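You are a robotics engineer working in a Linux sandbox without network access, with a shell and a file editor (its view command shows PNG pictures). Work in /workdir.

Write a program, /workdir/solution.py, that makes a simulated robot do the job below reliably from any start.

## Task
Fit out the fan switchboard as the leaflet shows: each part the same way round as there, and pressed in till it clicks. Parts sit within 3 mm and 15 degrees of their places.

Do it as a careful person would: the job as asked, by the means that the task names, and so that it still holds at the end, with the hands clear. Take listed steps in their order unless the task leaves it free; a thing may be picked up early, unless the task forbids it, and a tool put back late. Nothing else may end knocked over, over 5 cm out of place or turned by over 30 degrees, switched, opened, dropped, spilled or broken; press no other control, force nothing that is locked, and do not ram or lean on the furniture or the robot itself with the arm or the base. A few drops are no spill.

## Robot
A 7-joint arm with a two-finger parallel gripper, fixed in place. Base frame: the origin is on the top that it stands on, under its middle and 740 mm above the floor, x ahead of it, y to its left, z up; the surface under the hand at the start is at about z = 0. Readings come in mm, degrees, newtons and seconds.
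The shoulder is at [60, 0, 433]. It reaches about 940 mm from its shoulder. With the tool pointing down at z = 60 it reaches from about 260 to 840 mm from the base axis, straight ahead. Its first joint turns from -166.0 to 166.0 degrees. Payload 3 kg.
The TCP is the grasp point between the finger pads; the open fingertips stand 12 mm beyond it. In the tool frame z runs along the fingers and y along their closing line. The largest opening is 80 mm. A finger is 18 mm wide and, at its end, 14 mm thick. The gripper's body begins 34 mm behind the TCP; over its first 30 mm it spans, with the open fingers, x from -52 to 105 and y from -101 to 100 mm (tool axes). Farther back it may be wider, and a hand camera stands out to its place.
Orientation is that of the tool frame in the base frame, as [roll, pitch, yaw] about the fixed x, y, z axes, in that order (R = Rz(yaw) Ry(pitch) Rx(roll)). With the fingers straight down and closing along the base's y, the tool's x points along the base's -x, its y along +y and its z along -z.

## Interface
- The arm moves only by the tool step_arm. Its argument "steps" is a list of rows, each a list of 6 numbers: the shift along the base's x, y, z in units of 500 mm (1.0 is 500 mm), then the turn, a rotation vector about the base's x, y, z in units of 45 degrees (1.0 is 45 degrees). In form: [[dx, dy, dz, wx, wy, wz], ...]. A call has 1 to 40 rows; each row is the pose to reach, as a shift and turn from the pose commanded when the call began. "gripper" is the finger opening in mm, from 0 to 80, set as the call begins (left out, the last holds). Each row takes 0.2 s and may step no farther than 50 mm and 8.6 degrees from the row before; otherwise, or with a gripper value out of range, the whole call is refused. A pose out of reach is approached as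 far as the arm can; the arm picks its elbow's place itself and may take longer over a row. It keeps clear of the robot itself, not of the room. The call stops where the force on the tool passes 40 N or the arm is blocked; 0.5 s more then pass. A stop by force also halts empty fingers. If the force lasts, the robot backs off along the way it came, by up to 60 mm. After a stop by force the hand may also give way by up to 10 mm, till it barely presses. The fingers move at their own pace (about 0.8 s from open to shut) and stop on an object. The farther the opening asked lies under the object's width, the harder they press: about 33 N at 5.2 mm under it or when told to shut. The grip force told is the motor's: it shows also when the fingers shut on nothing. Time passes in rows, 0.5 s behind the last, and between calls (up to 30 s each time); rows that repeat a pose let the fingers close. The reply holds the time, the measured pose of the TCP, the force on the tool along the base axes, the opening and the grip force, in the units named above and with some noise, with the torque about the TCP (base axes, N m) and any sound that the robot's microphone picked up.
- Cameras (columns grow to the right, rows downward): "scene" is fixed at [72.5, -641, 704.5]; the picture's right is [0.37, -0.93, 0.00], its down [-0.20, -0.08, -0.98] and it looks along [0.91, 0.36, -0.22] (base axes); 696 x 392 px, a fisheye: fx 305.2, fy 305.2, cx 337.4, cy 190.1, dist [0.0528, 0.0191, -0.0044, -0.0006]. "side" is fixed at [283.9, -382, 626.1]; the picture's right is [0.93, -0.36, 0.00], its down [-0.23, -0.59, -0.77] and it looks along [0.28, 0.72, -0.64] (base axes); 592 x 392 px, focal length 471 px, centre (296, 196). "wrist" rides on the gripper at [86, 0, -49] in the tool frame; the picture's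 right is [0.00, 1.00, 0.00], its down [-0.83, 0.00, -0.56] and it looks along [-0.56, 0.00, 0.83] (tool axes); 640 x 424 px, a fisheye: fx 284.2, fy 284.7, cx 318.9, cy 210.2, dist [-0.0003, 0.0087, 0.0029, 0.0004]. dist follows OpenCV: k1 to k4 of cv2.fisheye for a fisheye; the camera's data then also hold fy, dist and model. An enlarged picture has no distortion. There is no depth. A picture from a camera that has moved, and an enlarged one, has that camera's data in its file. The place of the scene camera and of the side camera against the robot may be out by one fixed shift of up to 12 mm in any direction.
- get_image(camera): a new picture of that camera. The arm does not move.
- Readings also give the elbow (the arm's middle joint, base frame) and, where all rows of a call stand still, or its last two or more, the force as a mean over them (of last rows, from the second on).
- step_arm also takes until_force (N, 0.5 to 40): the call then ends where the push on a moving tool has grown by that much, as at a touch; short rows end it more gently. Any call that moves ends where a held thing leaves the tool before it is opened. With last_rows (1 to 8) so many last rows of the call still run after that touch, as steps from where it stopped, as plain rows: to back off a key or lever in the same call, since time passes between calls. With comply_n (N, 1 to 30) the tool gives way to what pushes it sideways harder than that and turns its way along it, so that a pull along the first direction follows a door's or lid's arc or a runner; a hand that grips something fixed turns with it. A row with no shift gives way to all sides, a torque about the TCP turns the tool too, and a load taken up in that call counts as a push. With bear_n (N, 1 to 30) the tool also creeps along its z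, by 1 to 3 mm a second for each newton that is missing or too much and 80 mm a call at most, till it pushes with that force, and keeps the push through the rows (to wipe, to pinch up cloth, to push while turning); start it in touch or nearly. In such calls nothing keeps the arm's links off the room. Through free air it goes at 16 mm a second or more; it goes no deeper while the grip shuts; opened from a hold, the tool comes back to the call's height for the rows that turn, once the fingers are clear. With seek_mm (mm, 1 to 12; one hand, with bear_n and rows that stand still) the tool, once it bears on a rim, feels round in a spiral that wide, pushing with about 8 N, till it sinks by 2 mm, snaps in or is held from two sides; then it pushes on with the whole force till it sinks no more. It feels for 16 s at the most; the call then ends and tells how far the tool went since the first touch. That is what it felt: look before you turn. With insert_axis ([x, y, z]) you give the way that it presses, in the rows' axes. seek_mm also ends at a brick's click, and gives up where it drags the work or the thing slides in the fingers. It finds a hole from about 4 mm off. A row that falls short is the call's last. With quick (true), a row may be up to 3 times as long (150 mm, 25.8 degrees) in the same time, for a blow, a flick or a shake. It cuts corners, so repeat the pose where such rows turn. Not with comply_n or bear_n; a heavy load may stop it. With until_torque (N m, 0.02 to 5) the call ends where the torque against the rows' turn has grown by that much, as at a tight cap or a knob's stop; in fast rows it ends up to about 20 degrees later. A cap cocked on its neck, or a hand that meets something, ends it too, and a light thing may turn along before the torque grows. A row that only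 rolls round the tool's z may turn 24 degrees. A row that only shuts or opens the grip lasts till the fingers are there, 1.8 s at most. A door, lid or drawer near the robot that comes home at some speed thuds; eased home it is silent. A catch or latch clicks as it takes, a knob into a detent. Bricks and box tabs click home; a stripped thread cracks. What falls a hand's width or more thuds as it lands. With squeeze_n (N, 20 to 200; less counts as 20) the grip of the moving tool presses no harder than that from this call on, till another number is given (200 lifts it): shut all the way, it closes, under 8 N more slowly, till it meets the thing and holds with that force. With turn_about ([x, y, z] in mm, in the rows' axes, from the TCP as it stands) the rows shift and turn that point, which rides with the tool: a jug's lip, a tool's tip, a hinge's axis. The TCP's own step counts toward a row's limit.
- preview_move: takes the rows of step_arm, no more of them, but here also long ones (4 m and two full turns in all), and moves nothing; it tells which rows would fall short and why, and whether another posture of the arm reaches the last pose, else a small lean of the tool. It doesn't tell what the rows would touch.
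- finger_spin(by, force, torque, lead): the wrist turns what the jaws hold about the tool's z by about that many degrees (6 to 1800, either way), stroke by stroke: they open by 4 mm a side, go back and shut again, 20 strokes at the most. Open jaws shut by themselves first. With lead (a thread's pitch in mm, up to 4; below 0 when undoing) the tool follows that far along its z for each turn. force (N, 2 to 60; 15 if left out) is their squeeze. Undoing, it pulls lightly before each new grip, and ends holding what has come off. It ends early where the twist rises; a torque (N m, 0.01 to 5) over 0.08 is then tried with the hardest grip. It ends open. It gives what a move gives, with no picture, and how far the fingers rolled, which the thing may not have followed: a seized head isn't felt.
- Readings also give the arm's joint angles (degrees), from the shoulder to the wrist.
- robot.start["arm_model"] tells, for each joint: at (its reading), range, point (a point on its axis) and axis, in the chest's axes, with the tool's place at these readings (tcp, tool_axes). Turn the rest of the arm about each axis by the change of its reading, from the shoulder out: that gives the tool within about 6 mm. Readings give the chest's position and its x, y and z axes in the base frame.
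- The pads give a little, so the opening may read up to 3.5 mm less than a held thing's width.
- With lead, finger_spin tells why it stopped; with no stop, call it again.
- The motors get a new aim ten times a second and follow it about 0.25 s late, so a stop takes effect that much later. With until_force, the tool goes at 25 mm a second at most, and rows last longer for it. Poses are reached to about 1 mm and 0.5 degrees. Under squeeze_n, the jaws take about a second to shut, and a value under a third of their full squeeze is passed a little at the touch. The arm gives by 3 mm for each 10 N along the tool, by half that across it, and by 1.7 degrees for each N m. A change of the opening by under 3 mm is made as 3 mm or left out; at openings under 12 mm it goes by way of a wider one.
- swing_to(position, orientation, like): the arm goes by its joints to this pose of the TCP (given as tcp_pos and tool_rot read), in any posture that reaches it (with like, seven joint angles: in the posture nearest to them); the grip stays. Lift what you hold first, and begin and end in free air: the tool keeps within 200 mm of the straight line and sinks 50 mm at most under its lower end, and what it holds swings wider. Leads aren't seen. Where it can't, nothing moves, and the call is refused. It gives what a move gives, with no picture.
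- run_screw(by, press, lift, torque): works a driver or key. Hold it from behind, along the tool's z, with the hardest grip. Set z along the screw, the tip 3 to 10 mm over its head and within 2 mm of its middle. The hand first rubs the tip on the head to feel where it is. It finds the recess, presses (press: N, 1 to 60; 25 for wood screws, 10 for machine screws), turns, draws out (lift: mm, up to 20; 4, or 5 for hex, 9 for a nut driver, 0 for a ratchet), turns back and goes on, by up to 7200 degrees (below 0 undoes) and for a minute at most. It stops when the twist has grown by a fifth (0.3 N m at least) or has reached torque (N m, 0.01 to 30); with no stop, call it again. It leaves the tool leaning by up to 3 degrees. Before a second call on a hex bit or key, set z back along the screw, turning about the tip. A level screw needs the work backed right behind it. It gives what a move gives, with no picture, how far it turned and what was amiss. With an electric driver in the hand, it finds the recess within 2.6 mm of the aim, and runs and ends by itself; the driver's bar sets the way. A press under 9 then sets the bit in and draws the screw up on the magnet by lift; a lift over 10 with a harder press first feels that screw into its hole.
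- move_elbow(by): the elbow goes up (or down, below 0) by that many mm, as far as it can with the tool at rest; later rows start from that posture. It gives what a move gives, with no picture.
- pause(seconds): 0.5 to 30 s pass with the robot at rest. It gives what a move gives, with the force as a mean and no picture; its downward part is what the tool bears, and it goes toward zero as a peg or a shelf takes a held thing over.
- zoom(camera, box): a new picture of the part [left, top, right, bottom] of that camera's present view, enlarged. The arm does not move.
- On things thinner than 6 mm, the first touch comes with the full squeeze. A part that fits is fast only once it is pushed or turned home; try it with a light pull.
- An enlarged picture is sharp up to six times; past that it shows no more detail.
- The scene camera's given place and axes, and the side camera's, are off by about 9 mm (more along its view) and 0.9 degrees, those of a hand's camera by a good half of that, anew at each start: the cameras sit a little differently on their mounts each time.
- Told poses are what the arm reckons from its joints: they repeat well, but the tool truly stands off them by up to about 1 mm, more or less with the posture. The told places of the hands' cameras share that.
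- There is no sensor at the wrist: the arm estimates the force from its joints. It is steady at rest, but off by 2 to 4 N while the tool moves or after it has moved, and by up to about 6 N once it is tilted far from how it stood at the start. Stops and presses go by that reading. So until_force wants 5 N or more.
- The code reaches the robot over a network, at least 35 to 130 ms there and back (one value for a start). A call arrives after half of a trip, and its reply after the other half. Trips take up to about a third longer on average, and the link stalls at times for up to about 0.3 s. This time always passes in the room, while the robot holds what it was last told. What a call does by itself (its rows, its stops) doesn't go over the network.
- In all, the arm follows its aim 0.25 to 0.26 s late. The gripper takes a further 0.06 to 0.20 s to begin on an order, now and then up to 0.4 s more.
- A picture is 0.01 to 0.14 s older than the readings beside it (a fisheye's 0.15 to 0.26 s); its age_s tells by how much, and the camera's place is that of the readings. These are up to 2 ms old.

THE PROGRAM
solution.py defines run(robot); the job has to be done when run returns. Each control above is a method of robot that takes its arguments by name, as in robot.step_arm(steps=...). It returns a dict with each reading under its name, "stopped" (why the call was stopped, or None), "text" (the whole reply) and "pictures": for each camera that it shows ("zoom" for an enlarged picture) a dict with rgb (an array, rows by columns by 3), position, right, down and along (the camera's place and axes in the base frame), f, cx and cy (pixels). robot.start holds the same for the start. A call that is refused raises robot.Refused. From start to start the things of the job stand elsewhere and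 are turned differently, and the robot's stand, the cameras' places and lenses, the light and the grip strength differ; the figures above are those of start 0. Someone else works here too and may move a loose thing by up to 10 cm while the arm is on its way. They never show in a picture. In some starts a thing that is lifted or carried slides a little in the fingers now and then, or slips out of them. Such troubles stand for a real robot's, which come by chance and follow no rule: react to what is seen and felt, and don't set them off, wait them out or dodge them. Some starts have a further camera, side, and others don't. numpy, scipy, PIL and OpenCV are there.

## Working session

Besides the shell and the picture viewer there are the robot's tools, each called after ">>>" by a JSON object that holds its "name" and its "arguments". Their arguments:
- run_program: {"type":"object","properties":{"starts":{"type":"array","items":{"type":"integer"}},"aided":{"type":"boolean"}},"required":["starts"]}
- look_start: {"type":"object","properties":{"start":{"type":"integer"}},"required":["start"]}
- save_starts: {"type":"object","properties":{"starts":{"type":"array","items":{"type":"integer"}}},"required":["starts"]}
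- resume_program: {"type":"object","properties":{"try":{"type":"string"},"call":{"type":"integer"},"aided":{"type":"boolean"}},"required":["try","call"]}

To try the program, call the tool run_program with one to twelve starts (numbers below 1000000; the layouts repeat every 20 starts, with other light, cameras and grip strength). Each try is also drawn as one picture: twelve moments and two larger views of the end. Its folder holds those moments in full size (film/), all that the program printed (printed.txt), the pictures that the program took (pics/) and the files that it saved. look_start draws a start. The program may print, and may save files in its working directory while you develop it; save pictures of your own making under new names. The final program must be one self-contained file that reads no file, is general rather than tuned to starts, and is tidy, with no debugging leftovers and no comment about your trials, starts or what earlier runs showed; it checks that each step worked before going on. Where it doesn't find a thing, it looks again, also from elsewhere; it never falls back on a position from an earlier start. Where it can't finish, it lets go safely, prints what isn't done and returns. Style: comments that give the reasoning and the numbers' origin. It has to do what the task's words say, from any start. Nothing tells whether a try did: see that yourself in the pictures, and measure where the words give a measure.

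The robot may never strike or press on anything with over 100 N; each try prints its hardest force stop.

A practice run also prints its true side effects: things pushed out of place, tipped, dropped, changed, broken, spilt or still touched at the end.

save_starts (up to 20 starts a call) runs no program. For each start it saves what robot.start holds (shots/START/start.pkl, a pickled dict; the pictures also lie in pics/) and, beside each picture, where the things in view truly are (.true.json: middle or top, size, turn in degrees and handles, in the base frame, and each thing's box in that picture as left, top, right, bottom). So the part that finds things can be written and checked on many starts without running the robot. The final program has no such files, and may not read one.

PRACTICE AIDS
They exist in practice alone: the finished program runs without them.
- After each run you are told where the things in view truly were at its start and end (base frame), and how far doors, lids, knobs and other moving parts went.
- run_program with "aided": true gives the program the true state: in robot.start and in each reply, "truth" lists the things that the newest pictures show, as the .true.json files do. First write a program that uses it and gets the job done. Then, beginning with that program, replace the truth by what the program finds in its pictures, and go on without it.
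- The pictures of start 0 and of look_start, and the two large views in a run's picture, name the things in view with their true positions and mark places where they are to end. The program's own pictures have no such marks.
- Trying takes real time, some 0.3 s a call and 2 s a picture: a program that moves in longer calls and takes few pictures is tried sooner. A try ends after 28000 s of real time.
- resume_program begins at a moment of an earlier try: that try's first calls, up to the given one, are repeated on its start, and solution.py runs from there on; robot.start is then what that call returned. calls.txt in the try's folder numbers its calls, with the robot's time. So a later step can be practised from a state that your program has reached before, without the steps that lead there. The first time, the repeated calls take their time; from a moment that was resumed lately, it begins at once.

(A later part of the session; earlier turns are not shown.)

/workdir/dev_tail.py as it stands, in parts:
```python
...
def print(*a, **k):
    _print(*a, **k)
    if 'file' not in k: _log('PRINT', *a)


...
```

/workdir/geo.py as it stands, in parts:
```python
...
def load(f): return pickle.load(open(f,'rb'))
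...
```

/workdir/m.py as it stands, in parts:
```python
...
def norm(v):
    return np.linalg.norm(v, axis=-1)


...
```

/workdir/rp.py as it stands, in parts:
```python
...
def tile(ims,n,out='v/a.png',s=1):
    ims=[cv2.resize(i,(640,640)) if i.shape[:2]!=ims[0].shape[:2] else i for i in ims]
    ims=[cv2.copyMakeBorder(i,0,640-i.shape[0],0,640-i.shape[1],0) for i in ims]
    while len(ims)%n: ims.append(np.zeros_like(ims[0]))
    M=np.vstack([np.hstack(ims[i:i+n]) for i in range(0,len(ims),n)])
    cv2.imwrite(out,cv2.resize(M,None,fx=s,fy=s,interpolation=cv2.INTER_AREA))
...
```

>>> {"name": "run_program", "arguments": {"starts": [6000,6021,6042,6063,6084,6105,6126,6147,6168,6189]}}

```text
start 6000: the program ran to its end; ended at 1184 s after 681 calls; force stops 0; side effects: none; picture: runs/044_start6000/film.png
truly, at the start (base frame, mm): white switch module middle [760.0, 284.0, 11.0], turned 22.0 degrees; white switch module middle [659.0, 405.0, 11.0], turned 156.0 degrees; white switch module middle [649.0, 39.0, 11.0], turned -114.0 degrees; white switch module middle [732.0, 375.0, 11.0], turned -154.0 degrees; red indicator module middle [446.0, 306.0, 11.0], turned -159.0 degrees; ivory fuse holder middle [816.0, 334.0, 11.0], turned 32.0 degrees; cream fan regulator middle [413.0, -14.0, 20.0], turned -43.0 degrees; grey dimmer module middle [728.0, 116.0, 11.0], turned 25.0 degrees; white socket module middle [392.0, 219.0, 15.0], turned 48.0 degrees; green fuse carrier middle [564.0, 355.0, 8.0], turned 138.0 degrees; blue regulator knob middle [275.0, 173.0, 8.0], turned 148.0 degrees; black dimmer knob middle [391.0, 45.0, 8.0], turned 174.0 degrees; fan switchboard middle [554.0, 153.0, 23.0], turned -135.0 degrees; leaflet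 middle [765.0, -58.0, 133.0], turned -135.0 degrees; red scrap tray middle [204.0, -154.0, 12.0], turned -135.0 degrees
truly, at the end (base frame, mm): white switch module middle [590.0, 138.0, 42.0], turned -134.0 degrees; white switch module middle [611.0, 159.0, 42.0], turned -135.0 degrees; white switch module middle [632.0, 181.0, 42.0], turned -135.0 degrees; white switch module middle [569.0, 116.0, 42.0], turned -135.0 degrees; red indicator module middle [547.0, 95.0, 41.0], turned -135.0 degrees; ivory fuse holder middle [527.0, 74.0, 39.0], turned -134.0 degrees; cream fan regulator middle [572.0, 223.0, 44.0], turned -135.0 degrees; grey dimmer module middle [528.0, 178.0, 44.0], turned 46.0 degrees; white socket module middle [484.0, 133.0, 39.0], turned -135.0 degrees; green fuse carrier middle [526.0, 74.0, 57.0], turned 45.0 degrees; blue regulator knob middle [572.0, 223.0, 63.0], turned -135.0 degrees; black dimmer knob middle [528.0, 178.0, 63.0], turned 12.0 degrees; fan switchboard middle [554.0, 153.0, 23.0], turned -135.0 degrees
Step 9: the grey dimmer is not where it was.
All parts are fitted.

start 6021: the program ran to its end; ended at 1288 s after 754 calls; force stops 0; side effects: none; picture: runs/044_start6021/film.png
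truly, at the start (base frame, mm): white switch module middle [294.0, 187.0, 11.0], turned 58.0 degrees; white switch module middle [458.0, 388.0, 11.0], turned -138.0 degrees; white switch module middle [726.0, 267.0, 11.0], turned -163.0 degrees; white switch module middle [569.0, 394.0, 11.0], turned -27.0 degrees; red indicator module middle [657.0, 469.0, 11.0], turned 45.0 degrees; ivory fuse holder middle [680.0, 336.0, 11.0], turned 11.0 degrees; cream fan regulator middle [651.0, 120.0, 20.0], turned -32.0 degrees; grey dimmer module middle [462.0, -64.0, 11.0], turned -34.0 degrees; white socket module middle [414.0, 315.0, 15.0], turned -37.0 degrees; green fuse carrier middle [827.0, 342.0, 8.0], turned 75.0 degrees; blue regulator knob middle [367.0, 251.0, 8.0], turned 15.0 degrees; black dimmer knob middle [560.0, 8.0, 8.0], turned -22.0 degrees; fan switchboard middle [518.0, 189.0, 23.0], turned -135.0 degrees; leaflet middle [711.0, -41.0, 133.0], turned -135.0 degrees
truly, at the end (base frame, mm): white switch module middle [597.0, 217.0, 42.0], turned -134.0 degrees; white switch module middle [575.0, 196.0, 42.0], turned -135.0 degrees; white switch module middle [533.0, 153.0, 42.0], turned -135.0 degrees; white switch module middle [554.0, 175.0, 42.0], turned -135.0 degrees; red indicator module middle [512.0, 132.0, 41.0], turned 45.0 degrees; ivory fuse holder middle [490.0, 111.0, 39.0], turned 45.0 degrees; cream fan regulator middle [537.0, 260.0, 44.0], turned -135.0 degrees; grey dimmer module middle [493.0, 215.0, 44.0], turned 45.0 degrees; white socket module middle [448.0, 170.0, 39.0], turned -135.0 degrees; green fuse carrier middle [491.0, 111.0, 57.0], turned 45.0 degrees; blue regulator knob middle [537.0, 260.0, 63.0], turned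 -136.0 degrees; black dimmer knob middle [493.0, 215.0, 63.0], turned 23.0 degrees; fan switchboard middle [518.0, 190.0, 23.0], turned -135.0 degrees; leaflet middle [711.0, -41.0, 133.0], turned -135.0 degrees
Step 5: the arm stopped in row 19: the held thing left the tool.
Step 9: the arm stopped in row 6: the held thing left the tool.
All parts are fitted.

start 6042: the program ran to its end; ended at 1335 s after 747 calls; force stops 0; side effects: none; picture: runs/044_start6042/film.png
truly, at the start (base frame, mm): white switch module middle [723.0, 190.0, 11.0], turned -72.0 degrees; white switch module middle [802.0, 325.0, 11.0], turned -152.0 degrees; white switch module middle [510.0, 350.0, 11.0], turned 82.0 degrees; white switch module middle [398.0, 321.0, 11.0], turned -132.0 degrees; red indicator module middle [361.0, 241.0, 11.0], turned 121.0 degrees; ivory fuse holder middle [629.0, 340.0, 11.0], turned -68.0 degrees; cream fan regulator middle [286.0, 120.0, 20.0], turned -92.0 degrees; grey dimmer module middle [285.0, -79.0, 11.0], turned 64.0 degrees; white socket module middle [313.0, 30.0, 15.0], turned 144.0 degrees; green fuse carrier middle [455.0, 430.0, 8.0], turned 107.0 degrees; blue regulator knob middle [212.0, 75.0, 8.0], turned 36.0 degrees; black dimmer knob middle [421.0, -25.0, 8.0], turned 16.0 degrees; fan switchboard middle [483.0, 153.0, 23.0], turned -135.0 degrees
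truly, at the end (base frame, mm): white switch module middle [518.0, 139.0, 42.0], turned -135.0 degrees; white switch module middle [497.0, 118.0, 42.0], turned -135.0 degrees; white switch module middle [539.0, 161.0, 42.0], turned -135.0 degrees; white switch module middle [561.0, 182.0, 42.0], turned -135.0 degrees; red indicator module middle [476.0, 97.0, 41.0], turned -135.0 degrees; ivory fuse holder middle [455.0, 76.0, 39.0], turned 45.0 degrees; cream fan regulator middle [501.0, 224.0, 44.0], turned -135.0 degrees; grey dimmer module middle [457.0, 180.0, 44.0], turned -135.0 degrees; white socket module middle [412.0, 135.0, 39.0], turned -135.0 degrees; green fuse carrier middle [455.0, 76.0, 57.0], turned -135.0 degrees; blue regulator knob middle [501.0, 224.0, 63.0], turned -136.0 degrees; black dimmer knob middle [457.0, 180.0, 63.0], turned 92.0 degrees; fan switchboard middle [482.0, 154.0, 23.0], turned -135.0 degrees; leaflet middle [592.0, -75.0, 133.0], turned -130.0 degrees
Step 9: the fingers did not close on the grey dimmer as planned.
All parts are fitted.

start 6063: the program ran to its end; ended at 1528 s after 889 calls; force stops 0; side effects: none; picture: runs/044_start6063/film.png
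truly, at the start (base frame, mm): white switch module middle [363.0, 641.0, 11.0], turned 94.0 degrees; white switch module middle [50.0, 580.0, 11.0], turned -164.0 degrees; white switch module middle [375.0, 695.0, 11.0], turned -87.0 degrees; white switch module middle [238.0, 728.0, 11.0], turned 144.0 degrees; red indicator module middle [487.0, 710.0, 11.0], turned 26.0 degrees; ivory fuse holder middle [271.0, 611.0, 11.0], turned 31.0 degrees; cream fan regulator middle [410.0, 310.0, 20.0], turned -18.0 degrees; grey dimmer module middle [137.0, 391.0, 11.0], turned -24.0 degrees; white socket module middle [327.0, 269.0, 15.0], turned -120.0 degrees; green fuse carrier middle [158.0, 794.0, 8.0], turned 34.0 degrees; blue regulator knob middle [153.0, 256.0, 8.0], turned 77.0 degrees; black dimmer knob middle [176.0, 90.0, 8.0], turned -70.0 degrees; leaflet middle [567.0, 396.0, 133.0], turned -94.0 degrees; red scrap tray middle [253.0, -15.0, 12.0], turned -90.0 degrees; fan switchboard middle [283.0, 450.0, 23.0], turned -90.0 degrees
truly, at the end (base frame, mm): white switch module middle [320.0, 494.0, 42.0], turned -90.0 degrees; white switch module middle [320.0, 524.0, 42.0], turned -90.0 degrees; white switch module middle [320.0, 434.0, 42.0], turned -90.0 degrees; white switch module middle [320.0, 464.0, 42.0], turned -90.0 degrees; red indicator module middle [320.0, 404.0, 41.0], turned 90.0 degrees; ivory fuse holder middle [320.0, 374.0, 39.0], turned 90.0 degrees; cream fan regulator middle [248.0, 512.0, 44.0], turned -90.0 degrees; grey dimmer module middle [248.0, 449.0, 44.0], turned 91.0 degrees; white socket module middle [248.0, 386.0, 39.0], turned -90.0 degrees; green fuse carrier middle [320.0, 374.0, 57.0], turned 90.0 degrees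; blue regulator knob middle [248.0, 512.0, 63.0], turned -92.0 degrees; black dimmer knob middle [248.0, 449.0, 63.0], turned -10.0 degrees; fan switchboard middle [284.0, 449.0, 23.0], turned -90.0 degrees; leaflet middle [567.0, 396.0, 133.0], turned -94.0 degrees
Step 4: the white switch is not in the fingers as planned.
Step 4: the white switch is not where it was.
Step 7: the arm stopped in row 7: the held thing left the tool.
Step 9: the arm stopped in row 12: the held thing left the tool.
Step 9: the arm stopped in row 30: the held thing left the tool.
All parts are fitted.

start 6084: the program ran to its end; ended at 1331 s after 777 calls; force stops 0; side effects: none; picture: runs/044_start6084/film.png
truly, at the start (base frame, mm): white switch module middle [451.0, -72.0, 11.0], turned 46.0 degrees; white switch module middle [27.0, -199.0, 11.0], turned -127.0 degrees; white switch module middle [425.0, -367.0, 11.0], turned 168.0 degrees; white switch module middle [276.0, -91.0, 11.0], turned 99.0 degrees; red indicator module middle [381.0, -179.0, 11.0], turned -145.0 degrees; ivory fuse holder middle [295.0, -10.0, 11.0], turned -108.0 degrees; cream fan regulator middle [138.0, -665.0, 20.0], turned 69.0 degrees; grey dimmer module middle [456.0, -667.0, 11.0], turned 102.0 degrees; white socket module middle [370.0, -525.0, 15.0], turned 119.0 degrees; green fuse carrier middle [95.0, -383.0, 8.0], turned 29.0 degrees; blue regulator knob middle [252.0, -652.0, 8.0], turned -8.0 degrees; black dimmer knob middle [202.0, -553.0, 8.0], turned 68.0 degrees; leaflet middle [570.0, -340.0, 133.0], turned -91.0 degrees; fan switchboard middle [283.0, -350.0, 23.0], turned -90.0 degrees
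truly, at the end (base frame, mm): white switch module middle [318.0, -334.0, 42.0], turned -90.0 degrees; white switch module middle [318.0, -274.0, 42.0], turned -90.0 degrees; white switch module middle [318.0, -364.0, 42.0], turned -90.0 degrees; white switch module middle [318.0, -304.0, 42.0], turned -90.0 degrees; red indicator module middle [318.0, -394.0, 41.0], turned -90.0 degrees; ivory fuse holder middle [318.0, -424.0, 39.0], turned -90.0 degrees; cream fan regulator middle [246.0, -286.0, 44.0], turned -90.0 degrees; grey dimmer module middle [246.0, -349.0, 44.0], turned 90.0 degrees; white socket module middle [246.0, -412.0, 39.0], turned -90.0 degrees; green fuse carrier middle [318.0, -424.0, 58.0], turned -90.0 degrees; blue regulator knob middle [246.0, -286.0, 63.0], turned -90.0 degrees; black dimmer knob middle [246.0, -349.0, 63.0], turned 36.0 degrees; fan switchboard middle [282.0, -349.0, 23.0], turned -90.0 degrees; leaflet middle [570.0, -340.0, 133.0], turned -91.0 degrees
Step 6: the ivory fuse holder is not where it was.
Step 6: the arm stopped in row 8: the held thing left the tool.
All parts are fitted.

start 6105: the program ran to its end; ended at 1639 s after 901 calls; force stops 0; side effects: none; picture: runs/044_start6105/film.png
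truly, at the start (base frame, mm): white switch module middle [755.0, 381.0, 11.0], turned -102.0 degrees; white switch module middle [674.0, 145.0, 11.0], turned -154.0 degrees; white switch module middle [409.0, 346.0, 11.0], turned 93.0 degrees; white switch module middle [535.0, 5.0, 11.0], turned 123.0 degrees; red indicator module middle [490.0, 367.0, 11.0], turned 155.0 degrees; ivory fuse holder middle [627.0, 272.0, 11.0], turned 86.0 degrees; cream fan regulator middle [293.0, -41.0, 20.0], turned 53.0 degrees; grey dimmer module middle [233.0, 195.0, 11.0], turned 93.0 degrees; white socket module middle [185.0, 38.0, 15.0], turned -87.0 degrees; green fuse carrier middle [382.0, 263.0, 8.0], turned -35.0 degrees; blue regulator knob middle [281.0, 88.0, 8.0], turned 5.0 degrees; black dimmer knob middle [219.0, -86.0, 8.0], turned 83.0 degrees
truly, at the end (base frame, mm): white switch module middle [497.0, 116.0, 42.0], turned -135.0 degrees; white switch module middle [519.0, 138.0, 42.0], turned -135.0 degrees; white switch module middle [540.0, 159.0, 42.0], turned -135.0 degrees; white switch module middle [561.0, 180.0, 42.0], turned -135.0 degrees; red indicator module middle [476.0, 95.0, 41.0], turned 45.0 degrees; ivory fuse holder middle [455.0, 74.0, 39.0], turned -135.0 degrees; cream fan regulator middle [502.0, 222.0, 44.0], turned -135.0 degrees; grey dimmer module middle [457.0, 178.0, 44.0], turned -134.0 degrees; white socket module middle [185.0, 38.0, 15.0], turned -87.0 degrees; green fuse carrier middle [455.0, 74.0, 57.0], turned 45.0 degrees; blue regulator knob middle [502.0, 222.0, 63.0], turned -135.0 degrees; black dimmer knob middle [457.0, 178.0, 63.0], turned 98.0 degrees; fan switchboard middle [483.0, 152.0, 23.0],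 turned -135.0 degrees; leaflet middle [696.0, -60.0, 133.0], turned -136.0 degrees
Step 4: the arm stopped in row 2: the held thing left the tool.
Step 10: the white socket is not where it was.
Step 10: the white socket is not where it was.
Step 10: the white socket is not where it was.
Step 10: the white socket is not where it was.
Step 10: the white socket is not where it was.
Step 10: the white socket is not where it was.
Step 10: the white socket is not where it was.
Step 10: the white socket is not where it was.
Step 10: the white socket is not where it was.
Step 10: the white socket is not where it was.
Step 10: the white socket is not where it was.
Step 10: the white socket cannot be got at.
Step 10: the white socket cannot be got at.
Step 10: the white socket is not where it was.
Step 10: the fingers met something on the way down.
Step 10: the fingers met something on the way down.
Not fitted: white socket.

start 6126: the program ran to its end; ended at 1230 s after 717 calls; force stops 0; side effects: none; picture: runs/044_start6126/film.png
truly, at the start (base frame, mm): white switch module middle [700.0, 118.0, 11.0], turned 106.0 degrees; white switch module middle [469.0, 279.0, 11.0], turned 63.0 degrees; white switch module middle [501.0, 357.0, 11.0], turned -44.0 degrees; white switch module middle [674.0, 253.0, 11.0], turned 114.0 degrees; red indicator module middle [538.0, 423.0, 11.0], turned 0.0 degrees; ivory fuse holder middle [605.0, 340.0, 11.0], turned -138.0 degrees; cream fan regulator middle [299.0, 178.0, 20.0], turned -72.0 degrees; grey dimmer module middle [517.0, -68.0, 11.0], turned 133.0 degrees; white socket module middle [586.0, 11.0, 15.0], turned 48.0 degrees; green fuse carrier middle [750.0, 181.0, 8.0], turned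 103.0 degrees; blue regulator knob middle [345.0, 51.0, 8.0], turned 158.0 degrees; black dimmer knob middle [346.0, -10.0, 8.0], turned -135.0 degrees; leaflet middle [692.0, -112.0, 133.0], turned -132.0 degrees; red scrap tray middle [168.0, -190.0, 12.0], turned -135.0 degrees
truly, at the end (base frame, mm): white switch module middle [554.0, 102.0, 42.0], turned -135.0 degrees; white switch module middle [596.0, 145.0, 42.0], turned -135.0 degrees; white switch module middle [575.0, 124.0, 42.0], turned -134.0 degrees; white switch module middle [533.0, 81.0, 42.0], turned -135.0 degrees; red indicator module middle [512.0, 60.0, 41.0], turned -135.0 degrees; ivory fuse holder middle [491.0, 38.0, 39.0], turned -135.0 degrees; cream fan regulator middle [537.0, 187.0, 44.0], turned -135.0 degrees; grey dimmer module middle [492.0, 143.0, 44.0], turned 45.0 degrees; white socket module middle [448.0, 98.0, 39.0], turned -135.0 degrees; green fuse carrier middle [491.0, 38.0, 57.0], turned -135.0 degrees; blue regulator knob middle [537.0, 187.0, 63.0], turned -135.0 degrees; black dimmer knob middle [492.0, 143.0, 63.0], turned -180.0 degrees; fan switchboard middle [518.0, 117.0, 23.0], turned -135.0 degrees; leaflet middle [692.0, -112.0, 133.0], turned -132.0 degrees
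All parts are fitted.

start 6147: the program ran to its end; ended at 1294 s after 762 calls; force stops 1, the hardest at 40 N; side effects: none; picture: runs/044_start6147/film.png
truly, at the start (base frame, mm): white switch module middle [717.0, 198.0, 11.0], turned -178.0 degrees; white switch module middle [353.0, 388.0, 11.0], turned -166.0 degrees; white switch module middle [822.0, 365.0, 11.0], turned -78.0 degrees; white switch module middle [516.0, 382.0, 11.0], turned 43.0 degrees; red indicator module middle [338.0, 266.0, 11.0], turned -104.0 degrees; ivory fuse holder middle [688.0, 357.0, 11.0], turned 78.0 degrees; cream fan regulator middle [505.0, -9.0, 20.0], turned 107.0 degrees; grey dimmer module middle [293.0, -19.0, 11.0], turned 141.0 degrees; white socket module middle [412.0, 43.0, 15.0], turned 125.0 degrees; green fuse carrier middle [492.0, 455.0, 8.0], turned 151.0 degrees; blue regulator knob middle [284.0, 145.0, 8.0], turned 87.0 degrees; black dimmer knob middle [211.0, 189.0, 8.0], turned 94.0 degrees
truly, at the end (base frame, mm): white switch module middle [555.0, 173.0, 42.0], turned -135.0 degrees; white switch module middle [597.0, 215.0, 42.0], turned -135.0 degrees; white switch module middle [534.0, 152.0, 42.0], turned -135.0 degrees; white switch module middle [576.0, 194.0, 42.0], turned -135.0 degrees; red indicator module middle [512.0, 130.0, 41.0], turned 45.0 degrees; ivory fuse holder middle [491.0, 109.0, 39.0], turned 45.0 degrees; cream fan regulator middle [538.0, 258.0, 44.0], turned -135.0 degrees; grey dimmer module middle [493.0, 213.0, 44.0], turned 45.0 degrees; white socket module middle [449.0, 169.0, 39.0], turned -135.0 degrees; green fuse carrier middle [491.0, 109.0, 57.0], turned -135.0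 degrees; blue regulator knob middle [538.0, 258.0, 63.0], turned -134.0 degrees; black dimmer knob middle [493.0, 213.0, 63.0], turned -105.0 degrees; fan switchboard middle [519.0, 188.0, 23.0], turned -135.0 degrees; leaflet middle [736.0, -17.0, 133.0], turned -136.0 degrees
Step 2: the arm stopped in row 9: the held thing left the tool.
Step 3: the arm stopped in row 11: the held thing left the tool.
Step 3: the arm stopped in row 4: the held thing left the tool.
All parts are fitted.

start 6168: the program ran to its end; ended at 1188 s after 692 calls; force stops 0; side effects: none; picture: runs/044_start6168/film.png
truly, at the start (base frame, mm): white switch module middle [660.0, -230.0, 11.0], turned 5.0 degrees; white switch module middle [426.0, -155.0, 11.0], turned 57.0 degrees; white switch module middle [244.0, -171.0, 11.0], turned -108.0 degrees; white switch module middle [502.0, -439.0, 11.0], turned -55.0 degrees; red indicator module middle [692.0, -386.0, 11.0], turned 76.0 degrees; ivory fuse holder middle [534.0, -359.0, 11.0], turned 34.0 degrees; cream fan regulator middle [8.0, -225.0, 20.0], turned 8.0 degrees; grey dimmer module middle [393.0, -432.0, 11.0], turned 33.0 degrees; white socket module middle [137.0, -366.0, 15.0], turned 154.0 degrees; green fuse carrier middle [646.0, -295.0, 8.0], turned -78.0 degrees; blue regulator knob middle [34.0, -428.0, 8.0], turned -19.0 degrees; black dimmer knob middle [62.0, -265.0, 8.0], turned 104.0 degrees; fan switchboard middle [350.0, -283.0, 23.0], turned 180.0 degrees
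truly, at the end (base frame, mm): white switch module middle [334.0, -319.0, 42.0], turned -179.0 degrees; white switch module middle [394.0, -319.0, 42.0], turned 180.0 degrees; white switch module middle [424.0, -319.0, 42.0], turned -179.0 degrees; white switch module middle [364.0, -319.0, 42.0], turned -180.0 degrees; red indicator module middle [304.0, -319.0, 41.0], turned 0.0 degrees; ivory fuse holder middle [274.0, -319.0, 39.0], turned 0.0 degrees; cream fan regulator middle [412.0, -247.0, 44.0], turned 180.0 degrees; grey dimmer module middle [349.0, -247.0, 44.0], turned 0.0 degrees; white socket module middle [286.0, -247.0, 39.0], turned -180.0 degrees; green fuse carrier middle [274.0, -319.0, 57.0], turned 1.0 degrees; blue regulator knob middle [412.0, -247.0, 63.0], turned 180.0 degrees; black dimmer knob middle [349.0, -247.0, 63.0], turned 134.0 degrees; fan switchboard middle [349.0, -283.0, 23.0], turned -180.0 degrees; leaflet middle [350.0, -582.0, 133.0], turned 180.0 degrees
Step 6: the part in view is the cream fan regulator.
Step 9: the grey dimmer is not where it was.
All parts are fitted.

start 6189: the program ran to its end; ended at 1344 s after 765 calls; force stops 0; side effects: none; picture: runs/044_start6189/film.png
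truly, at the start (base frame, mm): white switch module middle [741.0, 87.0, 11.0], turned 109.0 degrees; white switch module middle [707.0, 232.0, 11.0], turned 64.0 degrees; white switch module middle [703.0, 368.0, 11.0], turned 87.0 degrees; white switch module middle [445.0, 331.0, 11.0], turned 39.0 degrees; red indicator module middle [584.0, 330.0, 11.0], turned -145.0 degrees; ivory fuse holder middle [584.0, 512.0, 11.0], turned 65.0 degrees; cream fan regulator middle [311.0, 264.0, 20.0], turned 89.0 degrees; grey dimmer module middle [255.0, 95.0, 11.0], turned 43.0 degrees; white socket module middle [233.0, 182.0, 15.0], turned 110.0 degrees; green fuse carrier middle [624.0, 97.0, 8.0], turned 4.0 degrees; blue regulator knob middle [442.0, -97.0, 8.0], turned -177.0 degrees; black dimmer knob middle [234.0, -123.0, 8.0], turned -98.0 degrees; fan switchboard middle [448.0, 118.0, 23.0], turned -135.0 degrees; leaflet middle [606.0, -144.0, 133.0], turned -135.0 degrees
truly, at the end (base frame, mm): white switch module middle [505.0, 123.0, 42.0], turned -135.0 degrees; white switch module middle [484.0, 102.0, 42.0], turned -136.0 degrees; white switch module middle [462.0, 81.0, 42.0], turned -135.0 degrees; white switch module middle [526.0, 144.0, 42.0], turned -134.0 degrees; red indicator module middle [441.0, 59.0, 41.0], turned 45.0 degrees; ivory fuse holder middle [420.0, 38.0, 39.0], turned 46.0 degrees; cream fan regulator middle [467.0, 187.0, 44.0], turned -135.0 degrees; grey dimmer module middle [422.0, 142.0, 44.0], turned 45.0 degrees; white socket module middle [378.0, 98.0, 39.0], turned -135.0 degrees; green fuse carrier middle [420.0, 38.0, 57.0], turned 46.0 degrees; blue regulator knob middle [467.0, 187.0, 63.0], turned -133.0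 degrees; black dimmer knob middle [422.0, 142.0, 63.0], turned 126.0 degrees; fan switchboard middle [448.0, 117.0, 23.0], turned -135.0 degrees; leaflet middle [606.0, -144.0, 133.0], turned -135.0 degrees
Step 3: the arm stopped in row 7: the held thing left the tool.
Step 9: the grey dimmer is not in the fingers as planned.
All parts are fitted.
```

```bash
cd /workdir; ls runs/044_start6105 | head; cat > e61.py <<'E'
import glob,json,cv2,numpy as np
from rp import tile
F=sorted(glob.glob('runs/044_start6105/pics/*zoom.json'))
ims=[]
for f in F:
    j=json.load(open(f)); p=np.array(j['position']); a=np.array(j['along'])
    hit=p+a*(15-p[2])/a[2]
    if np.linalg.norm(hit[:2]-(185,38))<40 and p[2]<250:
        print(f[-13:],p.round(),hit.round()); ims.append(cv2.imread(f[:-4]+'png'))
tile(ims[:12],4,s=.5)
E
python e61.py
```

```text
calls.txt
film
film.png
pics
printed.txt
solution.pyTraceback (most recent call last):
  File "/workdir/e61.py", line 10, in <module>
    tile(ims[:12],4,s=.5)
    ~~~~^^^^^^^^^^^^^^^^^
  File "/workdir/rp.py", line 49, in tile
    M=np.vstack([np.hstack(ims[i:i+n]) for i in range(0,len(ims),n)])
    return _nx.concatenate(arrs, 0, dtype=dtype, casting=casting)
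           ~~~~~~~~~~~~~~~^^^^^^^^^^^^^^^^^^^^^^^^^^^^^^^^^^^^^^^
ValueError: need at least one array to concatenate
```

View /workdir/v/a.png

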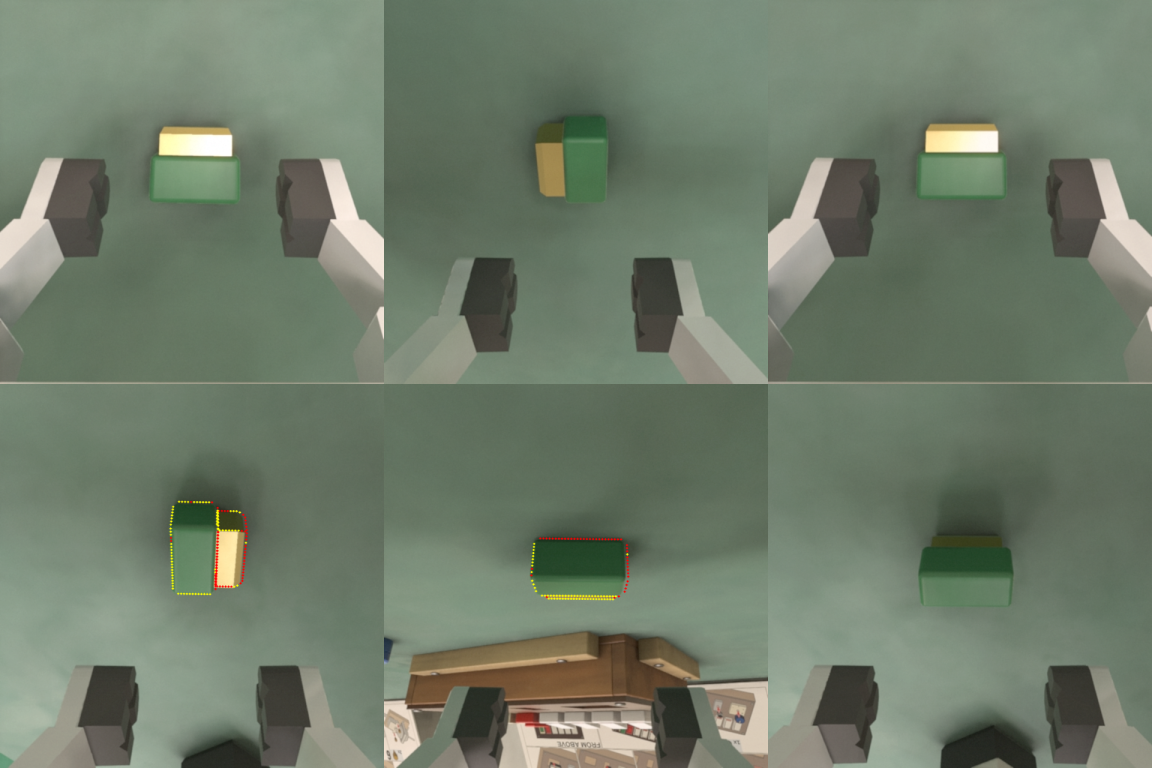

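```bash
cd /workdir; ls; md5sum solution.py m.py; cat build.sh; wc -l src/*; ls runs | tail -20
```

```text
__pycache__
base.py
build.sh
dev_tail.py
drops.txt
e1.py
e10.py
e11.py
e12.py
e13.py
e2.py
e20.py
e21.py
e22.py
e23.py
e24.py
e25.py
e26.py
e27.py
e28.py
e29.py
e3.py
e30.py
e31.py
e32.py
e33.py
e34.py
e35.py
e36.py
e37.py
e38.py
e39.py
e4.py
e40.py
e41.py
e42.py
e43.py
e44.py
e45.py
e46.py
e5.py
e50.py
e51.py
e52.py
e53.py
e54.py
e55.py
e56.py
e57.py
e58.py
e59.py
e6.py
e60.py
e61.py
e7.py
e8.py
e9.py
ed.py
fitlib.py
geo.py
kin.py
lay.py
lg.sh
m.py
o1.txt
o2.txt
old
p1.py
p10.py
p2.py
p3.py
p4.py
p5.py
p6.py
p7.py
p8.py
p9.py
pics
plan_a.txt
plan_b.txt
rp.py
runs
shapes_fit.py
sheet.py
shots
sm.py
solution.py
src
src_015
src_017
src_020
src_021
src_022
src_023
src_032
src_038
src_039pre
src_041
src_044
start0
t1.py
t2.py
t2a.txt
t2b.txt
t2c.txt
t_board.py
t_col.py
t_hand.py
t_marks.py
t_plan.py
t_route.py
t_scan.py
t_sh.py
tr.py
tr_a.txt
tr_b.txt
v
views.pkl
zchk.py
e8a93630a97c70e7ac61f9f084277d98  solution.py
e8a93630a97c70e7ac61f9f084277d98  m.py
#!/bin/bash
cd /workdir; cat src/s*.py > m.py; cat m.py dev_tail.py > solution.py; python -m pyflakes m.py 2>/dev/null; python -c "import time;t=time.time();import m;print('import',round(time.time()-t,1))"
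   175 src/s1_geometry.py
   135 src/s2_models.py
   462 src/s3_vision.py
   246 src/s4_arm.py
   340 src/s5_bench.py
   200 src/s6_plan.py
   455 src/s7_job.py
  2013 total
043_start5046
043_start5069
043_start5090
043_start5115
043_start5137
043_start5158
043_start5179
043_start5183
043_start5208
043_start5222
044_start6000
044_start6021
044_start6042
044_start6063
044_start6084
044_start6105
044_start6126
044_start6147
044_start6168
044_start6189
```

```bash
cd /workdir; cat runs/044_start6105/printed.txt; ls runs/044_start6105; cat dev_tail.py
```

```text
Step 4: the arm stopped in row 2: the held thing left the tool.
Step 10: the white socket is not where it was.
Step 10: the white socket is not where it was.
Step 10: the white socket is not where it was.
Step 10: the white socket is not where it was.
Step 10: the white socket is not where it was.
Step 10: the white socket is not where it was.
Step 10: the white socket is not where it was.
Step 10: the white socket is not where it was.
Step 10: the white socket is not where it was.
Step 10: the white socket is not where it was.
Step 10: the white socket is not where it was.
Step 10: the white socket cannot be got at.
Step 10: the white socket cannot be got at.
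Step 10: the white socket is not where it was.
Step 10: the fingers met something on the way down.
Step 10: the fingers met something on the way down.
Not fitted: white socket.
calls.txt
film
film.png
pics
printed.txt
solution.py


# ---- development only: record all calls for replay, trace, checkpoint
import pickle as _pickle, time as _time, traceback as _tb, zlib as _zlib, os as _os, sys as _sys
_run = run
np.set_printoptions(suppress=True, precision=1, linewidth=200)
_logf = None
def _log(*a):
    if _logf: print(*a, file=_logf, flush=True)
_print = print
def print(*a, **k):
    _print(*a, **k)
    if 'file' not in k: _log('PRINT', *a)


class _Recorder:
    def __init__(self, robot):
        self.r, self.Refused, self.start = robot, robot.Refused, robot.start
        self.f = open('calls.pkl', 'wb'); self.n = 0
        self.dump('start', {}, robot.start)

    def dump(self, name, kw, reply):
        if isinstance(reply, dict):
            reply = dict(reply)
            reply['pictures'] = {k: dict(p, rgb=cv2.imencode('.png', p['rgb'])[1]) for k, p in (reply.get('pictures') or {}).items() if k in ('wrist', 'zoom')}
        _pickle.dump((name, kw, reply), self.f); self.f.flush()

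    def __getattr__(self, name):
        def call(**kw):
            self.n += 1
            try:
                reply = getattr(self.r, name)(**kw)
            except self.Refused as e:
                self.dump(name, kw, str(e)); _log('      REFUSED', self.n, name, e); raise
            self.dump(name, kw, reply)
            if name == 'preview_move' and 'fall short' in reply['text']:
                _log('      PREVIEW', self.n, reply['text'][reply['text'].find('('):][:160].replace('\n', ' '))
            if name == 'swing_to': _log('      swing', self.n)
            if reply.get('stopped') or 'heard' in reply['text'] or 'bear_n' in kw:
                _log('      call', self.n, 't', reply.get('clock'), {k: v for k, v in kw.items() if k != 'steps'}, reply.get('tcp_pos'), 'F', reply.get('wrist_force'), 'w', reply.get('width'),
                      '|'.join(l[:90] for l in reply['text'].split('\n') if l.startswith(('heard', 'stopped', 'the tool'))))
            return reply
        return call


_R = None
def _pp(T): return f'{T[:3, 3]} up{T[2, 2]:.2f} y{bearing(T[:3, 1]):.0f}'
def _dd(a, b):
    D = inverse(a) @ b
    return f'{D[:3, 3]} {turn_of(D)}'
def _wrap(cls, name, before=None, after=None):
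    if not hasattr(cls, name): return
    f = getattr(cls, name)
    def g(self, *a, **k):
        s = before(self, *a, **k) if before else None
        try: r = f(self, *a, **k)
        except Setback as e:
            if not getattr(e, 'logged', 0): _log('   SETBACK', _R.n, 'in', name, e); e.logged = 1
            raise
        if after: after(self, r, s, *a, **k)
        return r
    setattr(cls, name, g)
_sup = []
_fe = fit_edges
def fit_edges(*a, **k):
    r = _fe(*a, **k); _sup.append(round(float(r[1]), 2)); del _sup[:-5]; return r
def _state(j):
    b = j.bench
    P = lambda p: (KINDS.index(p.kind), {k: v for k, v in p.__dict__.items() if k != 'kind'})
    return dict(mount=j.arm.mount, camera=j.arm.camera, board=b.board, leaflet=b.leaflet, bare=b.bare, clutter=b.clutter, loose=[P(p) for p in b.loose], fitted={s: P(p) for s, p in b.fitted.items()})
def _restore(j, S):
    def P(e):
        p = Piece(KINDS[e[0]], None); p.__dict__.update(e[1]); return p
    b = j.bench; j.arm.mount = S['mount']; j.arm.camera = S['camera']; b.furnish(S['board'], S['leaflet']); b.bare, b.clutter = S['bare'], S['clutter']
    b.loose = [P(e) for e in S['loose']]; b.fitted = {s: P(e) for s, e in S['fitted'].items()}
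def _adv(j, piece, step):
    if _logf: open(f'ck_{_R.n:04d}.z', 'wb').write(_zlib.compress(_pickle.dumps(_state(j)), 1))
    _log(f'== {_R.n} t{j.arm.reading["clock"]:.0f} step {step} {piece.kind.name} {_pp(piece.pose)}')
_wrap(Job, 'advance', _adv)
_wrap(Job, 'survey', None, lambda j, r, s: _log('survey', _R.n, _pp(j.bench.board), 'mount', _dd(np.eye(4), j.arm.mount), len(j.bench.loose), 'parts', 'leaflet', _pp(j.bench.leaflet @ pose((0, 96.5, 0)))))
_wrap(Job, 'scan', lambda j, *a, **k: list(j.bench.loose), lambda j, r, s, spot, *a, **k: _log('   scan', _R.n, spot[:2].round(), '+', [f'{p.kind.name} {p.middle.round()} up{p.pose[2,2]:.1f}' for p in j.bench.loose if p not in s], '-', [p.kind.name for p in s if p not in j.bench.loose]))
_wrap(Job, 'confirm', lambda j, p: p.pose, lambda j, r, s, p: _log('   confirm', _R.n, _dd(s, p.pose), _sup[-3:]))
_wrap(Job, 'take', None, lambda j, r, s, p, h: _log('   take', _R.n, polar(h.tool).round(), f'w {h.width:.1f} reads {j.arm.opening} cost {h.cost:.1f}'))
_wrap(Job, 'put_down', None, lambda j, r, s, *a: _log('   put', _R.n, polar(j.arm.tool).round()))
_wrap(Job, 'seat_in', None, lambda j, r, s, v, seat, *a: _log('      seat', _dd(seat, r), _sup[-1:]))
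_wrap(Job, 'line_up', lambda j, *a: j.arm.tool @ j.load[1].held, lambda j, r, s, *a: _log('   line_up', _R.n, 'in hand', _dd(s, j.arm.tool @ j.load[1].held), _sup[-3:-1], 'home', _dd(j.arm.tool, r)))
_wrap(Job, 'press_in', None, lambda j, r, s, home, *a: _log('   press', _R.n, r, _dd(home, j.arm.tool), 'F', j.arm.reading['wrist_force']))
_df = difference; _last = [None]
def difference(a, b):
    _last[0] = r = _df(a, b); return r
_wrap(Job, 'verify', None, lambda j, r, s, *a: _log('   verify', _R.n, *_last[0], _sup[-2:], 'clicked' if j.arm.clicked else 'NOCLICK'))
for _n in ('approach', 'carry', 'fit', 'recover', 'release', 'travel'): _wrap(Job, _n)


def run(robot):
    global _R, _logf
    t = _time.process_time(); _logf = open('log.txt', 'w')
    if 'wrist' not in (robot.start.get('pictures') or {}):
        robot.start['pictures'] = robot.get_image(camera='wrist')['pictures']
        S = _pickle.loads(_zlib.decompress(open(open('/workdir/resume.txt').read().strip(), 'rb').read()))
        Job.survey = lambda j: _restore(j, S)
        robot.start['pictures']['wrist']['position'] = apply(frame(robot.start['tcp_pos'], Rotation.from_euler('xyz', robot.start['tool_rot'], degrees=True).as_matrix()), S['camera'][:3, 3])
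    _R = _Recorder(robot)
    try:
        _run(_R)
    except Exception:
        _log(_tb.format_exc()); _print(_tb.format_exc()[-300:])
    print('calls', _R.n, 'cpu', round(_time.process_time() - t))


# ---- test of the recovery: let go of the part over the board
_DROPS = float(open('/workdir/drops.txt').read()) if _os.path.exists('/workdir/drops.txt') else 0
_J = [None, False, None, {}]
def _fit_before(j, goals, step):
    if _J[2] is None: _J[2] = np.random.default_rng(int(abs(j.bench.board[0, 3]) * 1000))
    _J[0] = j; _J[1] = step not in _J[3] and _J[2].random() < _DROPS; _J[3][step] = 1
_wrap(Job, 'fit', _fit_before)
_wrap(Job, 'press_in', lambda j, *a: _J.__setitem__(1, False))
_st = Arm.step
def _step(self, poses, **options):
    j, armed, rng, _ = _J
    if armed and j.load:
        local = [apply(inverse(j.bench.board) @ T @ j.load[1].held, j.load[0].kind.middle) for T in poses]
        over = [k for k, p in enumerate(local) if abs(p[0]) < 135 and abs(p[1]) < 105 and (k == 0 or norm(p - local[k - 1]) > 1)]
        if over and rng.random() < 0.5:
            k = rng.choice(over); _J[1] = False
            _st(self, poses[:k + 1])
            _log('   INJECT', _R.n, j.load[0].kind.name, local[k])
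            _st(self, [raised(pose(rng.normal(0, 5, 3)) @ poses[min(k + 1, len(poses) - 1)], 8)] * 2, gripper=self.opening + 8)
            _st(self, [raised(self.tool, 10)] * 3)
            return 'TEST left the tool'
    return _st(self, poses, **options)
Arm.step = _step
_rc = Job.recover
def _recover(j):
    if j.load and j.arm.opening > j.load[1].width + 3:
        j.arm.move([raised(j.arm.tool, 30)]); j.arm.wait(gripper=0)
    return _rc(j)
Job.recover = _recover
_wrap(Bench, 'fallen', None, lambda b, r, s, v, kind, spot, reach, *a: _log('      fallen', _R.n, kind.name, reach, None if r is None else _pp(inverse(b.board) @ r)))
if _os.path.exists('/workdir/stop.txt'): Job.assemble = lambda j: _print('survey only:', len(j.bench.loose), 'parts, lost', [k.name for k in j.bench.lost()])
```

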